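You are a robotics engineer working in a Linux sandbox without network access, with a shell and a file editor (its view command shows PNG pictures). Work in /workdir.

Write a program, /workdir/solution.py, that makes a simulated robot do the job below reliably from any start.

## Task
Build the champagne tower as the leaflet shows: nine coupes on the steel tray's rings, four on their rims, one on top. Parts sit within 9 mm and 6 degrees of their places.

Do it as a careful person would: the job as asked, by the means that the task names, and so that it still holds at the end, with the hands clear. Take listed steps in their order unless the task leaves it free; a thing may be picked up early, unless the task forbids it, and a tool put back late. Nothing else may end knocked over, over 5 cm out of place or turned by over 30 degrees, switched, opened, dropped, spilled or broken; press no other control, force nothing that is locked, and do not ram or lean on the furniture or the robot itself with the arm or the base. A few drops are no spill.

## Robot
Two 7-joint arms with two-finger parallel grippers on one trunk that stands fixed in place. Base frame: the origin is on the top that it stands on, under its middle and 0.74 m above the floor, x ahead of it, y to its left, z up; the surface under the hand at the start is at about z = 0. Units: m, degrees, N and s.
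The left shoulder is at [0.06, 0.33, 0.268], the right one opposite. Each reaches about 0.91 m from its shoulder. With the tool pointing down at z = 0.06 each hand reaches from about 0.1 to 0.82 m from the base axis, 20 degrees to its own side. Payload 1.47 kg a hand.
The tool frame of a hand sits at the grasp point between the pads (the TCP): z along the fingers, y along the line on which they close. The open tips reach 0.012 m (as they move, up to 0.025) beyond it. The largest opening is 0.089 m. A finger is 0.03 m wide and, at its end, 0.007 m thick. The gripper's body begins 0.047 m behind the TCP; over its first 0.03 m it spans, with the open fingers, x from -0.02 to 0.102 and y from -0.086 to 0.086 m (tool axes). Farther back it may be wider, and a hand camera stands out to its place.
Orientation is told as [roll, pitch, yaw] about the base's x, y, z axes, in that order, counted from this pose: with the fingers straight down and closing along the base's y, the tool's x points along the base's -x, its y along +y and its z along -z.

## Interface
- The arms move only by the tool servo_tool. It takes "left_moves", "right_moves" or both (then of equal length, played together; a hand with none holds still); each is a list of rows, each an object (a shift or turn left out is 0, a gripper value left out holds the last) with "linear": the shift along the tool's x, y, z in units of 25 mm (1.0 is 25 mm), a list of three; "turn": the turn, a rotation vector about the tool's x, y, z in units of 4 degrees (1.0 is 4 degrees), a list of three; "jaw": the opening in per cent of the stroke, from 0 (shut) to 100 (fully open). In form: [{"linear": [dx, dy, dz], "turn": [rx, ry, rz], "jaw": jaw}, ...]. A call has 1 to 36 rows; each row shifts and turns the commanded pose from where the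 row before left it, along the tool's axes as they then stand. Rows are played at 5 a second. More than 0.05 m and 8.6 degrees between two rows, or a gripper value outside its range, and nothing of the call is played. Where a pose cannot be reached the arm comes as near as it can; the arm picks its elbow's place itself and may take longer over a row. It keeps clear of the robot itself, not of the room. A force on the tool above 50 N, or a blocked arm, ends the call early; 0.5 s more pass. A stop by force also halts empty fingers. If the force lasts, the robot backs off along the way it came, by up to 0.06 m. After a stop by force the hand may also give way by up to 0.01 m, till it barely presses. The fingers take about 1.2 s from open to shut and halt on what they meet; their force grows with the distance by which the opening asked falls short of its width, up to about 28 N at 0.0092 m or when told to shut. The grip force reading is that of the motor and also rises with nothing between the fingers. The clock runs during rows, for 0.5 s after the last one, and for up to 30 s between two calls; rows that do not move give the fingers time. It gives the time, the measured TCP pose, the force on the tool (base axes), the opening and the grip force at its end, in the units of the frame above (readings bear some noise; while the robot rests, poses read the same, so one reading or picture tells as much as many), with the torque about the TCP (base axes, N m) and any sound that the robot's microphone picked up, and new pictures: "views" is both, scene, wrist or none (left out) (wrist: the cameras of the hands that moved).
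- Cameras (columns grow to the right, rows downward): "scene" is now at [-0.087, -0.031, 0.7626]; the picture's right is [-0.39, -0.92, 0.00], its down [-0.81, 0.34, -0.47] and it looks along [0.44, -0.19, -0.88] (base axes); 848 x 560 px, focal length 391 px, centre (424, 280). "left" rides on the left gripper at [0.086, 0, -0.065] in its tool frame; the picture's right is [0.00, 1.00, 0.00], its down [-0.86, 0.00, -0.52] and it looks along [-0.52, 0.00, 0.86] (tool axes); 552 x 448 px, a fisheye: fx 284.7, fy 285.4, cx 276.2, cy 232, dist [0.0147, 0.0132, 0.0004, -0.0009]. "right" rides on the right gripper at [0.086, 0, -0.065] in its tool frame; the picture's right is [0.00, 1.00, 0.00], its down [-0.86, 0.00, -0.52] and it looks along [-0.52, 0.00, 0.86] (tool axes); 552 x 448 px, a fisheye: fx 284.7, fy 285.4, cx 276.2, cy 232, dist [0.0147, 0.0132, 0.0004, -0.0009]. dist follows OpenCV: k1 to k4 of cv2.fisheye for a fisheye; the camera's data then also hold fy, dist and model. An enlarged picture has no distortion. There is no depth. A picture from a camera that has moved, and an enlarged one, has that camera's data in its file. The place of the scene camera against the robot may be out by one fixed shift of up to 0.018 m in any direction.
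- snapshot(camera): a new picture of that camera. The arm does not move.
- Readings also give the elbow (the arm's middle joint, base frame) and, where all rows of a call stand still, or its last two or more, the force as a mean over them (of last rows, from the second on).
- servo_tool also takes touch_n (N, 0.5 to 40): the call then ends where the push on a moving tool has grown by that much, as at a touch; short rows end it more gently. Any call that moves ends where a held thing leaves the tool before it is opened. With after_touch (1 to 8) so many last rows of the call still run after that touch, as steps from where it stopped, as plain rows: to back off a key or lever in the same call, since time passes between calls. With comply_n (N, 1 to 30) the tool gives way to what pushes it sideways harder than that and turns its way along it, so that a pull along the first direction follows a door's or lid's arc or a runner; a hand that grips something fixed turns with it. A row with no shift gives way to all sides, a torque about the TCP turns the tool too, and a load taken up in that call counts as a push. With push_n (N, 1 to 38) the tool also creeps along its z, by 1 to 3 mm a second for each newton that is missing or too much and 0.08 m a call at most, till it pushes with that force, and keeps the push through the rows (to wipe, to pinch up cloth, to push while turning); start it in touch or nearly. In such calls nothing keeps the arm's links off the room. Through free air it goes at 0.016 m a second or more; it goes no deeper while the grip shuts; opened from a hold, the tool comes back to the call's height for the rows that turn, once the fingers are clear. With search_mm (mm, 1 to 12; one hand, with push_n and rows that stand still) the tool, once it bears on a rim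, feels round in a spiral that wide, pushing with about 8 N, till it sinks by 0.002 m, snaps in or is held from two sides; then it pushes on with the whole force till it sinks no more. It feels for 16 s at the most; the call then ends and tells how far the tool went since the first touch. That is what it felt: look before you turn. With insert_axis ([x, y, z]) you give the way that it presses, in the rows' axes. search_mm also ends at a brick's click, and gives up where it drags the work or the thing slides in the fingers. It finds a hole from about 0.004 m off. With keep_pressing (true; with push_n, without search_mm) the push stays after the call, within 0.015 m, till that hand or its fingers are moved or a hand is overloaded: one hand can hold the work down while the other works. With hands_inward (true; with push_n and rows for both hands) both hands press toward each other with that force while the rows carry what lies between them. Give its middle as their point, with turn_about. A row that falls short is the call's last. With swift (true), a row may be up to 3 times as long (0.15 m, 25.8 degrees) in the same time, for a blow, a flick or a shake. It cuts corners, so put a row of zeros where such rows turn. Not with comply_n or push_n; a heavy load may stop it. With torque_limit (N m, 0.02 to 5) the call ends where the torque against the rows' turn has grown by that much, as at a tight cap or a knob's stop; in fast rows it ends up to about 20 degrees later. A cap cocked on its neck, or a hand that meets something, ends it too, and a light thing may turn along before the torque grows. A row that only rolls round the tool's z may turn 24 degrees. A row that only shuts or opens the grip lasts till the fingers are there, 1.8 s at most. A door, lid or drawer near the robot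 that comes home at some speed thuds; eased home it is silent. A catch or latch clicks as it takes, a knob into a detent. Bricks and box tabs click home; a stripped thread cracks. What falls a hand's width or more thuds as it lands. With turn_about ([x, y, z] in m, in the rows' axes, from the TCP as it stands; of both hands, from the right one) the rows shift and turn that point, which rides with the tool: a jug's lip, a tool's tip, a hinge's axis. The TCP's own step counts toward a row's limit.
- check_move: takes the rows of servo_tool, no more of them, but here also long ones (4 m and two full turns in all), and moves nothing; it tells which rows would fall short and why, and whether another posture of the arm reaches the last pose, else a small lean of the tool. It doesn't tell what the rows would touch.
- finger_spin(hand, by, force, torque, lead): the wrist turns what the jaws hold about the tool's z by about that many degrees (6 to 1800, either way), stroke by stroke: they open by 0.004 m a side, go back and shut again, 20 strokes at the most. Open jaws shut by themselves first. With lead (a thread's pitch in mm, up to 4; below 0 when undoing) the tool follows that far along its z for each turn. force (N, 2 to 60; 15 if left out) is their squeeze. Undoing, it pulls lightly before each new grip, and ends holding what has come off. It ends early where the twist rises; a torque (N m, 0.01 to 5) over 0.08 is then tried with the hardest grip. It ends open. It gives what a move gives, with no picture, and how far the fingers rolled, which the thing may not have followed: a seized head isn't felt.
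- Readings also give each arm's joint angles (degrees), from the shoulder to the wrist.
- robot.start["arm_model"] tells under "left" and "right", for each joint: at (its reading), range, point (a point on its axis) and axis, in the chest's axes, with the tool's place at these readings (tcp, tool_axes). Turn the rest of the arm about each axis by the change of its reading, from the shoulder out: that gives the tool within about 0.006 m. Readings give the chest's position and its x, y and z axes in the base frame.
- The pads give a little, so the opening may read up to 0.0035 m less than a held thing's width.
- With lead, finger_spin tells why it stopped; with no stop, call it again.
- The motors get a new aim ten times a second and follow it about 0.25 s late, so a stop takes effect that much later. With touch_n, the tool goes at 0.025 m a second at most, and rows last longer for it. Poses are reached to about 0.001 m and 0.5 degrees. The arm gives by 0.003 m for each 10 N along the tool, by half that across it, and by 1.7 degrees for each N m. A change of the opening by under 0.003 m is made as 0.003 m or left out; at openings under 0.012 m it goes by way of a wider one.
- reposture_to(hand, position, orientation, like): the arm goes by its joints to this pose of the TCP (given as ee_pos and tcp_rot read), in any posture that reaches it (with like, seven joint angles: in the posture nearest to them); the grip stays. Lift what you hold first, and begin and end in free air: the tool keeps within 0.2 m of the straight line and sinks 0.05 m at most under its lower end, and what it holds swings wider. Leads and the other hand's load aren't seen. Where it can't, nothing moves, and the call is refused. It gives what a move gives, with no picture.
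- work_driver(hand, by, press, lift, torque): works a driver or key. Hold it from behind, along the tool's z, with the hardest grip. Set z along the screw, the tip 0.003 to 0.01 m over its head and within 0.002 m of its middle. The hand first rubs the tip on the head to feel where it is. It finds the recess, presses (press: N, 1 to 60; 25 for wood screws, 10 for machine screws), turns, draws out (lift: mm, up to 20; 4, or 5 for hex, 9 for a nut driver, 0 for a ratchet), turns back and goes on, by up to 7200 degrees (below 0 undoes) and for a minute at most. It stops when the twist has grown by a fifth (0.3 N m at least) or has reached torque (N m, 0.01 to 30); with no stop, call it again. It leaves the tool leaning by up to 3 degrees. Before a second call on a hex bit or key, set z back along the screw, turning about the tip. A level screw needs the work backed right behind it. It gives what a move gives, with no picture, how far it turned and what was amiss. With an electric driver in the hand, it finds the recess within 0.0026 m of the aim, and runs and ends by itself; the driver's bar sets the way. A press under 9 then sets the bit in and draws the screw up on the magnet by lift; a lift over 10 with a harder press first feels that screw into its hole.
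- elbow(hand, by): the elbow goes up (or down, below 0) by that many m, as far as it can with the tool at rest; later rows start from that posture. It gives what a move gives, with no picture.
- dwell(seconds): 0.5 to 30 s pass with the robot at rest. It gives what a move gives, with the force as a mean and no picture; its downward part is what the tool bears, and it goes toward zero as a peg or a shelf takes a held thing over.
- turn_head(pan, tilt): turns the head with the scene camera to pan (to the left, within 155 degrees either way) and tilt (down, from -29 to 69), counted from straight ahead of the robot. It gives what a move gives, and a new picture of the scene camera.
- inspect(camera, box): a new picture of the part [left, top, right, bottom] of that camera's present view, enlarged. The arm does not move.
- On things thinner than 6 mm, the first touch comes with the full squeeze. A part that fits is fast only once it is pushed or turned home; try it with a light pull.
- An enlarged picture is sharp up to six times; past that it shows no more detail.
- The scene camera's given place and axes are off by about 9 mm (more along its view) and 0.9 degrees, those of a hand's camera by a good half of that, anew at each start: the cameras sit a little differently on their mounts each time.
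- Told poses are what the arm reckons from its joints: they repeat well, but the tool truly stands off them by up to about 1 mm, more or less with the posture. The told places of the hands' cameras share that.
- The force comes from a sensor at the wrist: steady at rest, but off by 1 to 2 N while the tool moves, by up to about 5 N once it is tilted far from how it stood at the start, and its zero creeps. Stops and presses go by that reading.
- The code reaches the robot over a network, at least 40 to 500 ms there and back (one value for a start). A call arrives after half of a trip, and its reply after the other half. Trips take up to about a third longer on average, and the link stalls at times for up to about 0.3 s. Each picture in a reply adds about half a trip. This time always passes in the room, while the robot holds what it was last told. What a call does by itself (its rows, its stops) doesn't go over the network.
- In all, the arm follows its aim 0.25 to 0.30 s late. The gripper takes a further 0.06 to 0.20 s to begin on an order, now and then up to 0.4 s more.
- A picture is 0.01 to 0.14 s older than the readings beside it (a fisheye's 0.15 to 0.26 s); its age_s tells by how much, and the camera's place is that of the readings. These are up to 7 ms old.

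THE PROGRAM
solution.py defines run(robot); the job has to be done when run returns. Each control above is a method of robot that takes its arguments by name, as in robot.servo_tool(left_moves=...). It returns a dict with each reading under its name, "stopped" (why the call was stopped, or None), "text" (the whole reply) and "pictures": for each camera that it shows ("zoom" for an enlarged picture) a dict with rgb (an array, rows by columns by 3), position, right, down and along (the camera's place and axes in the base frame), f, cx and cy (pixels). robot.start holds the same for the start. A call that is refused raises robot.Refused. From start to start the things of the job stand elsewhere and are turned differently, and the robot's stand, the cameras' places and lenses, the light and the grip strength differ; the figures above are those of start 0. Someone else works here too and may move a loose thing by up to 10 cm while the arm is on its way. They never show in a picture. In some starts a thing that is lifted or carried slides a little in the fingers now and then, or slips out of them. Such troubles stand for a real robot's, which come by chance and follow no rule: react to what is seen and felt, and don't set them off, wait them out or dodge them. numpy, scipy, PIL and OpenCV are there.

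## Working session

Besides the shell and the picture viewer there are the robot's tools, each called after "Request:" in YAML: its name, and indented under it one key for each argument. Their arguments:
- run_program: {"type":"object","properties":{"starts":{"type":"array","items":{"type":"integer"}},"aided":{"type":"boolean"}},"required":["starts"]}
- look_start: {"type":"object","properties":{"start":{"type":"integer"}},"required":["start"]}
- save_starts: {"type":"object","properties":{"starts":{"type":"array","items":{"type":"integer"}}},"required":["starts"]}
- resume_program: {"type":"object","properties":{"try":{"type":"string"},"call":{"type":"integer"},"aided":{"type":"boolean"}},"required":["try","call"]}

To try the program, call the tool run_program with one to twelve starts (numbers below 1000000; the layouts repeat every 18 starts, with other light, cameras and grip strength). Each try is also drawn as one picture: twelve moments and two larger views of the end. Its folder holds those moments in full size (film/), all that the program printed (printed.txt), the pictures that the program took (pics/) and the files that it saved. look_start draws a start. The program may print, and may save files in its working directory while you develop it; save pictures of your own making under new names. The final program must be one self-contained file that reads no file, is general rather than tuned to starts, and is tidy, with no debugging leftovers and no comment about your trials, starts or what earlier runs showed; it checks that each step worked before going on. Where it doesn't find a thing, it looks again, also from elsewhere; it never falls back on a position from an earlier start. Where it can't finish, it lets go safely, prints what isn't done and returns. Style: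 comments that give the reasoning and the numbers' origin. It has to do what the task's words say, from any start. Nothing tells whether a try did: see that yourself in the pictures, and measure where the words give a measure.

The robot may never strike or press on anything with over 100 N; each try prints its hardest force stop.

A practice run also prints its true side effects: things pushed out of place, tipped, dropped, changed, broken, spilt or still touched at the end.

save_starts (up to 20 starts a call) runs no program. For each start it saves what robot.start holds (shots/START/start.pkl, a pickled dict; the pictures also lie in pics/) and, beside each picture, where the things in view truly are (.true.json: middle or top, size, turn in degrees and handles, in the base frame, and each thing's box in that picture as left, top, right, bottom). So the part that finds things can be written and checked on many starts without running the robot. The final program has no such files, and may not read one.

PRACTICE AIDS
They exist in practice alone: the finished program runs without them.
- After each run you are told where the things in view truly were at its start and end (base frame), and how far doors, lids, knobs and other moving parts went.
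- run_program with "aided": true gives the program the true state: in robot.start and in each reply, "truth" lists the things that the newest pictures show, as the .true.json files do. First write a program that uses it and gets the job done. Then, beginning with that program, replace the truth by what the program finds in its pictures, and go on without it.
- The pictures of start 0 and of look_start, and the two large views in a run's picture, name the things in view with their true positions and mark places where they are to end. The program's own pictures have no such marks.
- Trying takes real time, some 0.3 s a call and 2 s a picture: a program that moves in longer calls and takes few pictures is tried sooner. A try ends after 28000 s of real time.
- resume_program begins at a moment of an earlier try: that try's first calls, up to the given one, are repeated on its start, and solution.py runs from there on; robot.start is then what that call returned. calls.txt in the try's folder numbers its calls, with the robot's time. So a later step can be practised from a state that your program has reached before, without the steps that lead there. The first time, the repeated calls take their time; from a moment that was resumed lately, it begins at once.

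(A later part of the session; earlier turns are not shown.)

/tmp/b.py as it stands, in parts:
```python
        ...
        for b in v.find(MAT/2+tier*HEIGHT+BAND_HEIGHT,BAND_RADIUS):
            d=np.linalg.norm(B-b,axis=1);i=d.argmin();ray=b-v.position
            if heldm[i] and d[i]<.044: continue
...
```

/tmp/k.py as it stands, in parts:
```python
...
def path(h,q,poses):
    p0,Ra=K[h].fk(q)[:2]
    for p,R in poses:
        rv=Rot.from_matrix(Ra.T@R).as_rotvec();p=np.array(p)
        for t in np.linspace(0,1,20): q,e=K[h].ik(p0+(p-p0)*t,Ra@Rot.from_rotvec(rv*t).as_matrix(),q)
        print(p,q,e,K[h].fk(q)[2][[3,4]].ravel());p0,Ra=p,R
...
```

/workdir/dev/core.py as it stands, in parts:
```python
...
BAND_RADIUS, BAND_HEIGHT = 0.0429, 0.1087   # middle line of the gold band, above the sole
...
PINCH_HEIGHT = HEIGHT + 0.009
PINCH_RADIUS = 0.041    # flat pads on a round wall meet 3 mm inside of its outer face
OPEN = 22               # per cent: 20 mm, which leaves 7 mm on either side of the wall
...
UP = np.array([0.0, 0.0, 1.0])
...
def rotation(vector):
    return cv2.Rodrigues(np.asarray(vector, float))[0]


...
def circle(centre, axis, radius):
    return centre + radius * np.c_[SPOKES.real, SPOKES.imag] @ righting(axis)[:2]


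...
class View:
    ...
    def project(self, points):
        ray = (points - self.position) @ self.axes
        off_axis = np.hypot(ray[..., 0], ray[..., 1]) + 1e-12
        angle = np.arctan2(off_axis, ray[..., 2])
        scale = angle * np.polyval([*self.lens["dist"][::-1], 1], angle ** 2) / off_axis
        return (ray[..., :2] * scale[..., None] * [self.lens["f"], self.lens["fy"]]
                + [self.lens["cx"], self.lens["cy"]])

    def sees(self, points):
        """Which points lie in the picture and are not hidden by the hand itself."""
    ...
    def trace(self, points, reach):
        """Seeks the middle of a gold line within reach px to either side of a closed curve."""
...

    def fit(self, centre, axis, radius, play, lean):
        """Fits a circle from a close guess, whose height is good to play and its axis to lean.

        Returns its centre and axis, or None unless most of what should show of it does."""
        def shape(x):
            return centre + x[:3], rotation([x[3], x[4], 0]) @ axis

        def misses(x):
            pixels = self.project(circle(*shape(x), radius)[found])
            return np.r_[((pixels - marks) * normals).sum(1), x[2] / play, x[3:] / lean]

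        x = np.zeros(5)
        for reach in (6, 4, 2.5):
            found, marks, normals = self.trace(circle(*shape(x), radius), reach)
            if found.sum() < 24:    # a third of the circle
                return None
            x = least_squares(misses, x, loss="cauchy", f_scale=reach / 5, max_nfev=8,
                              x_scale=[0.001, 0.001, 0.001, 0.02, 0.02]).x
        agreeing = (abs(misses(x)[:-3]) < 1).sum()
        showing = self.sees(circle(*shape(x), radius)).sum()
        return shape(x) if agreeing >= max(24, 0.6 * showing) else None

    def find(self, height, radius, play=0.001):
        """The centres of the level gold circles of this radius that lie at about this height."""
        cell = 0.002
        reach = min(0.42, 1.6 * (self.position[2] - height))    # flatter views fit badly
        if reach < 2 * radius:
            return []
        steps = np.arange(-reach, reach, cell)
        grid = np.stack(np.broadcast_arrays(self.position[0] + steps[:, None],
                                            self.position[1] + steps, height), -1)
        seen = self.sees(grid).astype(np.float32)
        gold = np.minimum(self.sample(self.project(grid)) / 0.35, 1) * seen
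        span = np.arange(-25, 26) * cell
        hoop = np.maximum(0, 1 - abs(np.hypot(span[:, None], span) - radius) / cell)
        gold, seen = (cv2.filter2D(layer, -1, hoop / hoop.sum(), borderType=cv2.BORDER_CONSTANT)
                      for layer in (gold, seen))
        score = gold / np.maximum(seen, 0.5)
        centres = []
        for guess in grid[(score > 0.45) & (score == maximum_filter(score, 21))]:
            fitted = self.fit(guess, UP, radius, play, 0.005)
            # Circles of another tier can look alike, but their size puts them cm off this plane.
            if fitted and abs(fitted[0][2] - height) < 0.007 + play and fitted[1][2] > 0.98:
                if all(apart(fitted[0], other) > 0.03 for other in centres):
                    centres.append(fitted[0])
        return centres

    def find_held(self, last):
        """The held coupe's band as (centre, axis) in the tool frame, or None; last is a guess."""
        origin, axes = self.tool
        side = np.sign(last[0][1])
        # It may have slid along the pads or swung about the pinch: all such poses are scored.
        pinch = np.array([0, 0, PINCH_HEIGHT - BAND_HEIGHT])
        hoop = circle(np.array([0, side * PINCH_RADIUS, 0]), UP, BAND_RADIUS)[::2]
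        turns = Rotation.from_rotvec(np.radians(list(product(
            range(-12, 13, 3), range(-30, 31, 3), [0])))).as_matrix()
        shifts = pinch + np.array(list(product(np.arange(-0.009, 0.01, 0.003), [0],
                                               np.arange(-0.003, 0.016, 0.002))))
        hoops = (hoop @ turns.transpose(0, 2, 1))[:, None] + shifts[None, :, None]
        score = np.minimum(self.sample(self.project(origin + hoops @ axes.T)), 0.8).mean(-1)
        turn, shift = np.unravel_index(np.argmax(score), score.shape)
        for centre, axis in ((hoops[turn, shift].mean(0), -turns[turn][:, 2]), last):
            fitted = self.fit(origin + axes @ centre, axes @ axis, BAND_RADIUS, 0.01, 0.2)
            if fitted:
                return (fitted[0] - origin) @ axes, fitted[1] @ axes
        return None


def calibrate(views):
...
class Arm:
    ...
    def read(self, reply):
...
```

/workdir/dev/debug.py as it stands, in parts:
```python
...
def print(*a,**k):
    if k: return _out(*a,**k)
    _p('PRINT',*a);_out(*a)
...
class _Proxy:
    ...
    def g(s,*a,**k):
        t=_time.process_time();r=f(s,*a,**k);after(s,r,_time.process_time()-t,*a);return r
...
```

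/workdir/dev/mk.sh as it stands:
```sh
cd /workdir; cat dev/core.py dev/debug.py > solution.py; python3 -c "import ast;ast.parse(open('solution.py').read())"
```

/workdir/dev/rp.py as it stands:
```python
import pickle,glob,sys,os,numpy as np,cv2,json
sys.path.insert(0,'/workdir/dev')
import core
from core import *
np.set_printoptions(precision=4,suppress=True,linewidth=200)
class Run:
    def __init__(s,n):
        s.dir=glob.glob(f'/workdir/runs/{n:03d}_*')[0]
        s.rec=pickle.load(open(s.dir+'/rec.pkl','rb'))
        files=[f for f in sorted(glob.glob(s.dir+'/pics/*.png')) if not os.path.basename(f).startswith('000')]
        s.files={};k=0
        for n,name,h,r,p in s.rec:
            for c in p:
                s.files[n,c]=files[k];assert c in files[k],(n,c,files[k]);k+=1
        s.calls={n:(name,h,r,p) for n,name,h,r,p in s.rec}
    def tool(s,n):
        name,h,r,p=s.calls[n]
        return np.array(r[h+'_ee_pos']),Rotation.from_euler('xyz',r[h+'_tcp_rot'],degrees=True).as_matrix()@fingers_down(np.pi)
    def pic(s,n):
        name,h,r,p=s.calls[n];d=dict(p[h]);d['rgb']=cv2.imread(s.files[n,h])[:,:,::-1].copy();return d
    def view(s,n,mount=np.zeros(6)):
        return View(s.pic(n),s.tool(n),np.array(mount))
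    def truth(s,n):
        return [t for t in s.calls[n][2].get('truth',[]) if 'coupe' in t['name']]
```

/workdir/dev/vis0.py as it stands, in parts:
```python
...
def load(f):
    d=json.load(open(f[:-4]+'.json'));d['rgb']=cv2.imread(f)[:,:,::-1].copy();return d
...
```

```bash
cd /workdir && cp dev/core.py dev/core_v1.py && python3 - <<'E'
s=open('dev/core.py').read()
a=s.index('    def fit(self, centre, axis, radius, play, lean):');b=s.index('    def find(self, height')
s=s[:a]+'''    def fit(self, centre, axis, radius, play, frame):
        """Fits a circle from a close guess. play tells how far that may be off: along the three
        axes of frame, and round its first two.

        Returns its centre and axis, or None unless most of what should show of it does."""
        def shape(x):
            step = x * play
            return centre + frame @ step[:3], rotation(frame[:, :2] @ step[3:]) @ axis

        def misses(x):
            return ((self.project(circle(*shape(x), radius)[found]) - marks) * normals).sum(1)

        def cost(x):    # Cauchy's loss: marks that belong to some other line count for little
            miss = misses(x) / (reach / 5)
            return np.r_[reach / 5 * np.sign(miss) * np.sqrt(np.log1p(miss ** 2)), x]

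        x = np.zeros(5)
        for reach in (6, 4, 2.5):
            found, marks, normals = self.trace(circle(*shape(x), radius), reach)
            if found.sum() < 24:    # a third of the circle
                return None
            x = least_squares(cost, x, x_scale="jac", max_nfev=8).x
        agreeing = (abs(misses(x)) < 1).sum()
        showing = self.sees(circle(*shape(x), radius)).sum()
        return shape(x) if agreeing >= max(24, 0.6 * showing) else None

'''+s[b:]
s=s.replace("fitted = self.fit(guess, UP, radius, play, 0.005)","fitted = self.fit(guess, UP, radius, [0.02, 0.02, play, 0.005, 0.005], np.eye(3))")
s=s.replace("""        for centre, axis in ((hoops[turn, shift].mean(0), -turns[turn][:, 2]), last):
            fitted = self.fit(origin + axes @ centre, axes @ axis, BAND_RADIUS, 0.01, 0.2)
""","""        for centre, axis in ((hoops[turn, shift].mean(0), -turns[turn][:, 2]), last):
            # The fingers hide too much of the band for its size to tell its distance well. That
            # its wall runs between the pads settles it.
            centre = np.array([centre[0], side * PINCH_RADIUS, centre[2]])
            fitted = self.fit(origin + axes @ centre, axes @ axis, BAND_RADIUS,
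                              [0.01, 0.0001, 0.01, 0.03, 0.2], axes)
""")
s=s.replace("PINCH_RADIUS = 0.041    # flat pads on a round wall meet 3 mm inside of its outer face","PINCH_RADIUS = 0.0405   # flat pads on a round wall stand 7 mm apart; this is their middle")
open('dev/core.py','w').write(s)
E
cat > /tmp/c.py <<'E'
import sys,time;sys.path.insert(0,'/workdir/dev')
from rp import *
R=Run(8)
M={'left':[-0.0007,0.0061,0.0042,-0.004,0.0058,-0.0055],'right':[0.0019,0.0013,-0.0004,-0.0031,0.0076,0.0031]}
for n,(name,h,r,p) in R.calls.items():
    if not p or r[h+'_finger_gap']>.012: continue
    v=R.view(n,M[h]);T=R.truth(n);o,A=v.tool
    t=min(T,key=lambda t:np.linalg.norm(np.array(t['centre'])+[0,0,.055]-o))
    c=(np.array(t['centre'])-o)@A;side=np.sign(c[1])
    t0=time.time();g=v.find_held((np.array([0,side*.0405,.0113]),-UP))
    if g is None: print(n,None);continue
    e=g[0]-.0532*g[1]-c
    print(n,h[0],(g[0]*1e3).round(1),np.degrees(g[1][:2]).round(1),'err',(e*1e3).round(1),'tilt',t['tilt'],round(np.degrees(np.arccos((A@g[1])[2])),1),r[h+'_finger_gap'])
E
python3 /tmp/c.py; python3 /tmp/b.py | head -42
```

```text
20 l [-2.  40.5 11.1] [-0. -1.] err [-0.2  1.   0.4] tilt 0 0.8 0.0067
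21 l [-1.  40.5  9.5] [-0.6 -0.1] err [ 1.5 -0.7 -0.9] tilt 1 1.3 0.0067
22 l [-0.8 40.5  8.9] [-0.9 -0. ] err [ 1.7 -0.9 -1.6] tilt 1 0.7 0.0067
23 l [-0.8 40.5  9.5] [-0.5  0.1] err [ 1.4 -0.4 -1.3] tilt 2 1.1 0.0067
25 l [-0.5 40.5  9.3] [-0.7  0.2] err [ 2.  -0.9 -1.8] tilt 2 0.8 0.0067
26 l [-1.  40.5  9.3] [-0.6  0.3] err [ 1.1 -0.1 -1.4] tilt 0 0.5 0.0067
28 l [-1.  40.5  9.3] [-0.7  0.1] err [ 1.5 -0.9 -1.1] tilt 1 0.8 0.0067
29 l [-0.9 40.5  9.1] [-0.7  0.4] err [ 1.7 -0.9 -1.2] tilt 2 1.3 0.0067
42 r [ -1.3 -40.5  12.9] [0.7 1.3] err [-1.1 -2.1  1.9] tilt 0 1.3 0.0061
43 r [ -1.  -40.5  13.1] [0.6 1.1] err [-0.5 -1.2  2. ] tilt 1 0.6 0.0061
44 r [ -0.5 -40.5  12.5] [0.5 0.9] err [-0.9 -1.4  0.8] tilt 1 0.4 0.0061
45 r [ -1.1 -40.5  13. ] [0.7 1.2] err [-1.1 -1.9  1.7] tilt 1 0.8 0.0061
58 l [ 0.7 40.5 10.8] [0.6 0.2] err [ 0.2 -0.9 -1.2] tilt 0 0.5 0.0067
59 l [ 0.5 40.5 10.9] [-0.6 -0.7] err [ 1.6  0.4 -1. ] tilt 1 1.3 0.0067
60 l [ 0.3 40.5 10.7] [-0.6 -0.5] err [ 0.8  0.3 -1.1] tilt 1 0.9 0.0067
61 l [ 0.4 40.5 10.8] [-0.1  0.1] err [ 0.6 -0.1 -0.9] tilt 1 1.2 0.0067
73 l [-1.  40.5 10. ] [-1.1 -0.1] err [ 1.4 -0.6 -0.8] tilt 0 1.1 0.0064
74 l [-1.7 40.5 10.3] [-1.5 -0.6] err [ 1.5  0.1 -1.6] tilt 1 1.0 0.0064
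75 l [-1.7 40.5 10.6] [-1.4 -1. ] err [ 0.7  1.1 -0.4] tilt 2 0.9 0.0064
76 l [-1.6 40.5 10.8] [-1.5 -1. ] err [ 1.9  1.  -0.2] tilt 2 1.4 0.0064
95 r [ 0.2 40.5 11.8] [ 0.4 -0.2] err [-0.3  0.9 -0.2] tilt 0 0.2 0.0055
96 r [-0.1 40.5 12. ] [0.7 0.2] err [-0.5  0.8 -0.1] tilt 0 0.5 0.0055
97 r [-0.3 40.5 11.7] [ 0.7 -0.1] err [-0.9  1.2 -0.5] tilt 1 0.3 0.0055
98 r [ 0.3 40.5 11.8] [0.5 0.1] err [-0.5  0.8 -0.5] tilt 1 0.2 0.0055
113 r [ -0.3 -40.5  12.5] [0.6 1.8] err [-1.1 -1.8  1.4] tilt 0 1.7 0.0055
114 r [ -0.3 -40.5  12.5] [0.6 1. ] err [-1.  -1.7  1.7] tilt 1 0.3 0.0055
115 r [ -0.5 -40.5  12.4] [0.5 1. ] err [-1.  -1.2  1.4] tilt 1 0.5 0.0055
116 r [ -0.5 -40.5  12.3] [0.7 0.9] err [-1.3 -1.6  0.9] tilt 0 0.8 0.0055
128 r [ -0.9 -40.5  10.6] [0.6 0.4] err [-0.4 -0.2 -0.2] tilt 0 0.6 0.0067
129 r [ -1.1 -40.5  11.3] [0.4 1.4] err [-0.4 -0.8  1.3] tilt 1 0.6 0.0067
130 r [ -1.2 -40.5  11.2] [0.2 1. ] err [ 0.1 -1.   0.5] tilt 1 0.1 0.0067
131 r [ -0.9 -40.5  11.2] [0.1 0.8] err [ 0.1 -1.3  1. ] tilt 1 0.4 0.0067
147 r [ -0.8 -40.5  12.5] [0.8 1.2] err [-2.1 -1.5  1.4] tilt 0 1.3 0.0055
148 r [ -0.5 -40.5  12.6] [0.6 1.5] err [-0.9 -1.5  2. ] tilt 1 0.9 0.0055
149 r [ -0.6 -40.5  12.4] [0.7 1. ] err [-0.8 -1.7  1.3] tilt 1 0.8 0.0055
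150 r [ -0.8 -40.5  12.7] [0.2 1.7] err [-1.3 -2.   1.7] tilt 0 1.5 0.0055
161 r [  1.  -40.5  12.3] [0.9 0.6] err [-1.1 -0.7  0.7] tilt 0 0.9 0.0067
162 r [  1.3 -40.5  11.6] [0.7 0.2] err [0.1 0.3 0.2] tilt 1 0.3 0.0067
163 r [  1.  -40.5  12.3] [0.5 0.5] err [-0.9 -0.3  0.3] tilt 1 0.1 0.0067
164 r [  1.3 -40.5  11.9] [0.5 0.2] err [-0.3  0.   0.1] tilt 1 0.4 0.0067
177 r [ -1.5 -40.5  12.3] [ 0.2 -0.2] err [-0.3 -0.   0.4] tilt 0 0.4 0.0067
178 r [ -0.9 -40.5  13.3] [0.1 1. ] err [-0.1 -1.1  1.4] tilt 0 0.9 0.0067
179 r [ -0.9 -40.5  12.8] [-0.1  0.9] err [ 0.1 -1.1  1.1] tilt 1 0.2 0.0067
180 r [ -1.  -40.5  12.9] [-0.2  1.2] err [-0.1 -1.4  1.3] tilt 1 0.9 0.0067
197 r [-0.5 40.5 11.3] [0.4 0.3] err [ 0.5 -0.3  0.2] tilt 0 0.3 0.0061
198 r [-0.2 40.5 11.2] [0.3 0.2] err [ 0.1 -0.  -0.5] tilt 1 0.7 0.0061
199 r [-0.5 40.5 11. ] [0.4 0.1] err [-0.1  0.8  0.1] tilt 0 0.3 0.0061
213 r [ 0.7 40.5 10.6] [0.1 0.3] err [ 0.6  0.1 -0.9] tilt 0 0.3 0.0061
214 r [ 0.1 40.5 11.2] [ 0.2 -0.2] err [-0.   0.4  0.3] tilt 1 0.7 0.0061
215 r [-0.2 40.5 11.5] [-0.  -0.1] err [0.  0.8 0.8] tilt 1 0.6 0.0061
216 r [ 0.  40.5 11.8] [ 0.2 -0.4] err [-0.3  1.6  0.6] tilt 0 0.7 0.0055
228 r [ -0.9 -40.5  12.8] [0.9 1.1] err [-0.9 -1.5  1.7] tilt 0 1.2 0.0067
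229 r [ -0.3 -40.5  12.2] [0.5 1.2] err [-0.3 -0.8  1.3] tilt 0 1.2 0.0067
230 r [ -0.7 -40.5  12.2] [0.6 0.9] err [-0.  -1.2  0.8] tilt 1 0.7 0.0067
231 r [ -0.5 -40.5  12. ] [0.6 0.7] err [-0.4 -1.2  0.6] tilt 1 0.1 0.0067
244 r [ -0.3 -40.5  11.5] [0.7 1.1] err [-1.8 -1.5  1. ] tilt 0 1.0 0.0067
245 r [  2.  -40.5  11.4] [0.9 0. ] err [-0.4  0.2 -0.1] tilt 2 1.3 0.0064
246 r [  1.7 -40.5  11.2] [ 1.1 -0.1] err [ 0.1 -0.3 -0.2] tilt 1 0.4 0.0064
247 r [  2.1 -40.5  11.1] [0.7 0.3] err [ 0.7 -0.8  0. ] tilt 1 0.6 0.0064
260 r [ 1.6 40.5 12.9] [0.2 0.4] err [ 0.2 -0.2 -0.8] tilt 0 0.5 0.0067
261 r [ 2.6 40.5 14.9] [-0.1  0.2] err [ 1.6  0.1 -0.9] tilt 0 0.3 0.0064
262 r [ 2.5 40.5 14.4] [-0.1  0.5] err [ 1.4 -0.5 -1.2] tilt 1 1.1 0.0064
263 r [ 2.6 40.5 15.2] [-0.1  0.3] err [ 1.5 -0.3 -0.1] tilt 0 0.6 0.0064
277 r [  1.  -40.5  12.2] [0.4 1.1] err [-0.2 -1.3  0.8] tilt 0 1.5 0.0064
278 r [  0.4 -40.5  13. ] [0.4 1.2] err [-0.7 -1.7  1.6] tilt 1 0.6 0.0061
279 r [  0.4 -40.5  13.1] [0.4 1.3] err [-1.1 -1.6  1.7] tilt 0 1.1 0.0061
0 0.15 R 7 [0.6 1.1 1.6]
0.15 0.2 R 28 [0.6 1.4 1.8]
0.15 0.2 L 4 [0.6 0.7 0.7]
0.2 0.3 R 109 [0.6 1.  2.3]
0.2 0.3 L 15 [0.9 1.4 1.9]
0.3 0.4 R 130 [0.8 1.4 2.8]
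0.3 0.4 L 28 [1.  1.8 2.9]
0.4 0.5 R 65 [1.2 1.8 4.6]
0.4 0.5 L 8 [1.6 2.  2. ]
0.5 0.7 R 33 [1.7 3.  4.6]
0.5 0.7 L 16 [2.6 3.3 3.3]
0.7 2 R 25 [2.8 3.6 3.7]
0.7 2 L 7 [3.5 5.3 6.7]
[[  6.     0.     0.68   1.14  72.    -0.92  -3.17   1.82   0.     1.  ]
 [ 13.     0.     1.08   1.63  72.     2.45   2.69   2.24   0.     0.  ]
 [ 13.     0.     0.84   1.36  72.     1.89   2.37   2.17   0.     0.  ]
 [ 13.     0.     0.85   1.37  47.     1.49   3.38   2.16   0.     0.  ]
 [ 16.     0.     0.76   1.57  72.    -4.4   -0.5    1.8    0.     1.  ]
 [ 54.     0.     0.66   1.44  72.    -1.14  -2.85   1.34   0.     1.  ]
 [ 54.     0.     0.56   1.26  54.    -2.84  -1.55   1.55   0.     1.  ]
 [ 54.     0.     1.02   1.94  46.    -4.38  -5.03   2.15   0.     1.  ]
 [ 59.     0.     0.98   1.85  60.     2.33   2.54   1.88   1.     1.  ]
 [ 68.     0.     1.     1.88  62.     2.33   2.51   1.84   0.     1.  ]
 [ 86.     0.     1.22   2.14  72.     3.1    3.15   1.75   0.     1.  ]
 [ 86.     0.     0.54   1.22  37.     2.83  -1.64   2.32   0.     1.  ]
 [104.     0.     0.53   1.2   44.     0.61   2.99  -1.59   0.     0.  ]
 [129.     0.     0.72   1.5   72.     0.93   3.24   2.11   1.     0.  ]
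 [130.     0.     0.42   1.54  27.     1.75   2.95   2.14   1.     0.  ]
 [139.     0.     0.63   1.38  72.     1.87   2.6    2.1    0.     0.  ]
 [139.     0.     0.72   1.52  72.     1.1    3.57   2.     0.     0.  ]
 [143.     0.     0.77   1.6   40.    -0.59   3.17  -1.57   0.     0.  ]
 [148.     0.     0.45   1.01  37.    -2.92  -2.75  -1.91   1.     0.  ]
 [158.     0.     0.49   1.9   33.     4.39  -1.22   2.29   0.     0.  ]
 [162.     0.     0.77   1.57  72.     2.95   1.45   1.67   1.     0.  ]
 [163.     0.     0.62   1.99  34.     3.68   2.76   2.18   1.     0.  ]
 [172.     0.     0.78   1.59  72.     3.11   1.47   1.73   0.     0.  ]
 [245.     0.     0.95   1.36  72.     1.64   3.19   2.23   1.     0.  ]
 [255.     0.     0.95   1.37  72.     1.54   3.13   2.23   0.     0.  ]]
(129, array([ 0.243 , -0.392 ,  0.1122]), np.int64(72), np.int64(54), np.True_)
(148, array([ 0.242 , -0.3   ,  0.1122]), np.int64(72), np.int64(59), np.True_)
(178, array([ 0.334 , -0.3   ,  0.1122]), np.int64(72), np.int64(57), np.True_)
(198, array([ 0.242 , -0.3   ,  0.1122]), np.int64(59), np.int64(21), np.True_)
```

```bash
cd /workdir && cat > /tmp/c2.py <<'E'
import sys,time;sys.path.insert(0,'/workdir/dev')
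from rp import *
R=Run(8)
M={'left':[-0.0007,0.0061,0.0042,-0.004,0.0058,-0.0055],'right':[0.0019,0.0013,-0.0004,-0.0031,0.0076,0.0031]}
D=[]
for n,(name,h,r,p) in R.calls.items():
    if not p or r[h+'_finger_gap']>.012: continue
    v=R.view(n,M[h]);T=R.truth(n);o,A=v.tool
    t=min(T,key=lambda t:np.linalg.norm(np.array(t['centre'])+[0,0,.055]-o))
    c=(np.array(t['centre'])-o)@A;side=np.sign(c[1])
    g=v.find_held((np.array([0,side*.0405,.0113]),-UP));D.append((v,c,side,g,r[h+'_finger_gap']))
for y0 in (.0405,.0402):
  for py in (.0001,.0003,.0005,.001):
    for pr in (.03,.003):
        E=[]
        for v,c,side,g,gap in D:
            o,A=v.tool;ax=g[1].copy();ax[1]=0;ax/=np.linalg.norm(ax)
            f=v.fit(o+A@np.array([g[0][0],side*y0,g[0][2]]),A@ax,BAND_RADIUS,[.01,py,.01,pr,.2],A)
            E.append((f[0]-.0532*f[1]-o)@A-c)
        E=np.array(E)*1e3;print(y0,py,pr,np.sqrt((E**2).mean(0)).round(2),abs(E).max(0).round(1))
E
python3 /tmp/c2.py
```

```text
0.0405 0.0001 0.03 [0.96 1.05 1.11] [2.1 2.1 2. ]
0.0405 0.0001 0.003 [1.04 0.55 0.85] [2.5 1.3 2. ]
0.0405 0.0003 0.03 [0.92 0.96 1.04] [2.  1.9 1.9]
0.0405 0.0003 0.003 [0.94 0.5  0.78] [2.1 1.1 1.9]
0.0405 0.0005 0.03 [0.86 0.84 0.94] [2.2 1.7 1.9]
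0.0405 0.0005 0.003 [0.81 0.52 0.68] [2.2 1.1 1.9]
0.0405 0.001 0.03 [0.82 0.75 0.81] [2.4 1.4 2.2]
0.0405 0.001 0.003 [0.8  0.67 0.66] [2.4 1.3 1.9]
0.0402 0.0001 0.03 [1.02 0.82 1.08] [2.3 1.6 2.3]
0.0402 0.0001 0.003 [1.07 0.52 0.91] [2.4 1.2 2.3]
0.0402 0.0003 0.03 [0.99 0.75 1.03] [2.4 1.5 2.3]
0.0402 0.0003 0.003 [1.   0.51 0.84] [2.4 1.2 2.2]
0.0402 0.0005 0.03 [0.95 0.68 0.95] [2.4 1.5 2.2]
0.0402 0.0005 0.003 [0.93 0.55 0.78] [2.4 1.2 2.2]
0.0402 0.001 0.03 [0.86 0.68 0.85] [2.5 1.7 2.3]
0.0402 0.001 0.003 [0.88 0.68 0.73] [2.5 1.4 2. ]
```

```bash
cd /workdir && sed -e 's/d=np.linalg.norm(B-b,axis=1);i=d.argmin();ray=b-v.position/d=np.linalg.norm(B-b,axis=1);i=d.argmin();ray=b-v.position;on=max(abs(b[0]-.335),abs(b[1]+.3))<.155;b=v.position+ray*(tier*HEIGHT+MAT*on+BAND_HEIGHT-v.position[2])\/ray[2]/' /tmp/b.py > /tmp/b2.py; python3 /tmp/b2.py | head -20
python3 - <<'E'
import json,numpy as np
for s in range(18):
    T=json.load(open(f'/workdir/shots/{s}/pics/000_scene.true.json'))
    T=T if isinstance(T,list) else T.get('things',T)
    L=[t for t in T if 'leaflet' in t['name']]
    print(s,len(T),[(t['centre'],t['size'],t['yaw'],t['tilt']) for t in L])
E
```

```text
0 0.15 R 7 [0.4 1.1 1.8]
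0.15 0.2 R 28 [0.6 1.2 1.6]
0.15 0.2 L 4 [0.8 0.9 0.9]
0.2 0.3 R 109 [0.6 0.9 1.6]
0.2 0.3 L 15 [0.8 1.1 1.4]
0.3 0.4 R 130 [0.7 1.  1.6]
0.3 0.4 L 28 [0.7 1.3 1.6]
0.4 0.5 R 65 [0.8 1.4 2.1]
0.4 0.5 L 8 [0.6 1.  1. ]
0.5 0.7 R 33 [0.7 1.4 1.7]
0.5 0.7 L 16 [1.1 1.9 1.9]
0.7 2 R 25 [0.9 1.6 2. ]
0.7 2 L 7 [1.1 2.8 3.5]
[[54.    0.    1.02  1.94 46.   -2.06 -2.8   0.5   0.    1.  ]]
(129, array([ 0.243 , -0.392 ,  0.1122]), np.int64(72), np.int64(54), np.True_)
(148, array([ 0.242 , -0.3   ,  0.1122]), np.int64(72), np.int64(59), np.True_)
(178, array([ 0.334 , -0.3   ,  0.1122]), np.int64(72), np.int64(57), np.True_)
(198, array([ 0.242 , -0.3   ,  0.1122]), np.int64(59), np.int64(21), np.True_)
(199, array([ 0.242 , -0.3   ,  0.1122]), np.int64(54), np.int64(32), np.True_)
(206, array([ 0.242 , -0.3   ,  0.1122]), np.int64(72), np.int64(55), np.False_)
0 16 [([0.027, -0.655, 0.133], [0.42, 0.193, 0.265], 91.0, 0)]
1 16 [([0.021, -0.669, 0.133], [0.42, 0.193, 0.265], 92.0, 0)]
2 16 [([0.017, -0.634, 0.133], [0.42, 0.193, 0.265], 91.0, 0)]
3 16 [([-0.01, -0.657, 0.133], [0.42, 0.193, 0.265], 105.0, 0)]
4 16 [([0.028, -0.694, 0.133], [0.42, 0.193, 0.265], 88.0, 0)]
5 16 [([-0.002, -0.633, 0.133], [0.42, 0.193, 0.265], 103.0, 0)]
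6 16 [([-0.001, -0.648, 0.133], [0.42, 0.193, 0.265], 100.0, 0)]
7 16 [([-0.008, -0.68, 0.133], [0.42, 0.193, 0.265], 99.0, 0)]
8 16 [([-0.013, -0.677, 0.133], [0.42, 0.193, 0.265], 105.0, 0)]
9 16 [([0.009, -0.665, 0.133], [0.42, 0.193, 0.265], 98.0, 0)]
10 16 [([0.005, -0.689, 0.133], [0.42, 0.193, 0.265], 97.0, 0)]
11 16 [([-0.017, -0.702, 0.133], [0.42, 0.193, 0.265], 101.0, 0)]
12 16 [([0.01, -0.691, 0.133], [0.42, 0.193, 0.265], 96.0, 0)]
13 16 [([0.016, -0.625, 0.133], [0.42, 0.193, 0.265], 101.0, 0)]
14 16 [([0.004, -0.694, 0.133], [0.42, 0.193, 0.265], 99.0, 0)]
15 16 [([-0.018, -0.623, 0.133], [0.42, 0.193, 0.265], 100.0, 0)]
16 16 [([0.017, -0.691, 0.133], [0.42, 0.193, 0.265], 98.0, 0)]
17 16 [([0.006, -0.641, 0.133], [0.42, 0.193, 0.265], 95.0, 0)]
```

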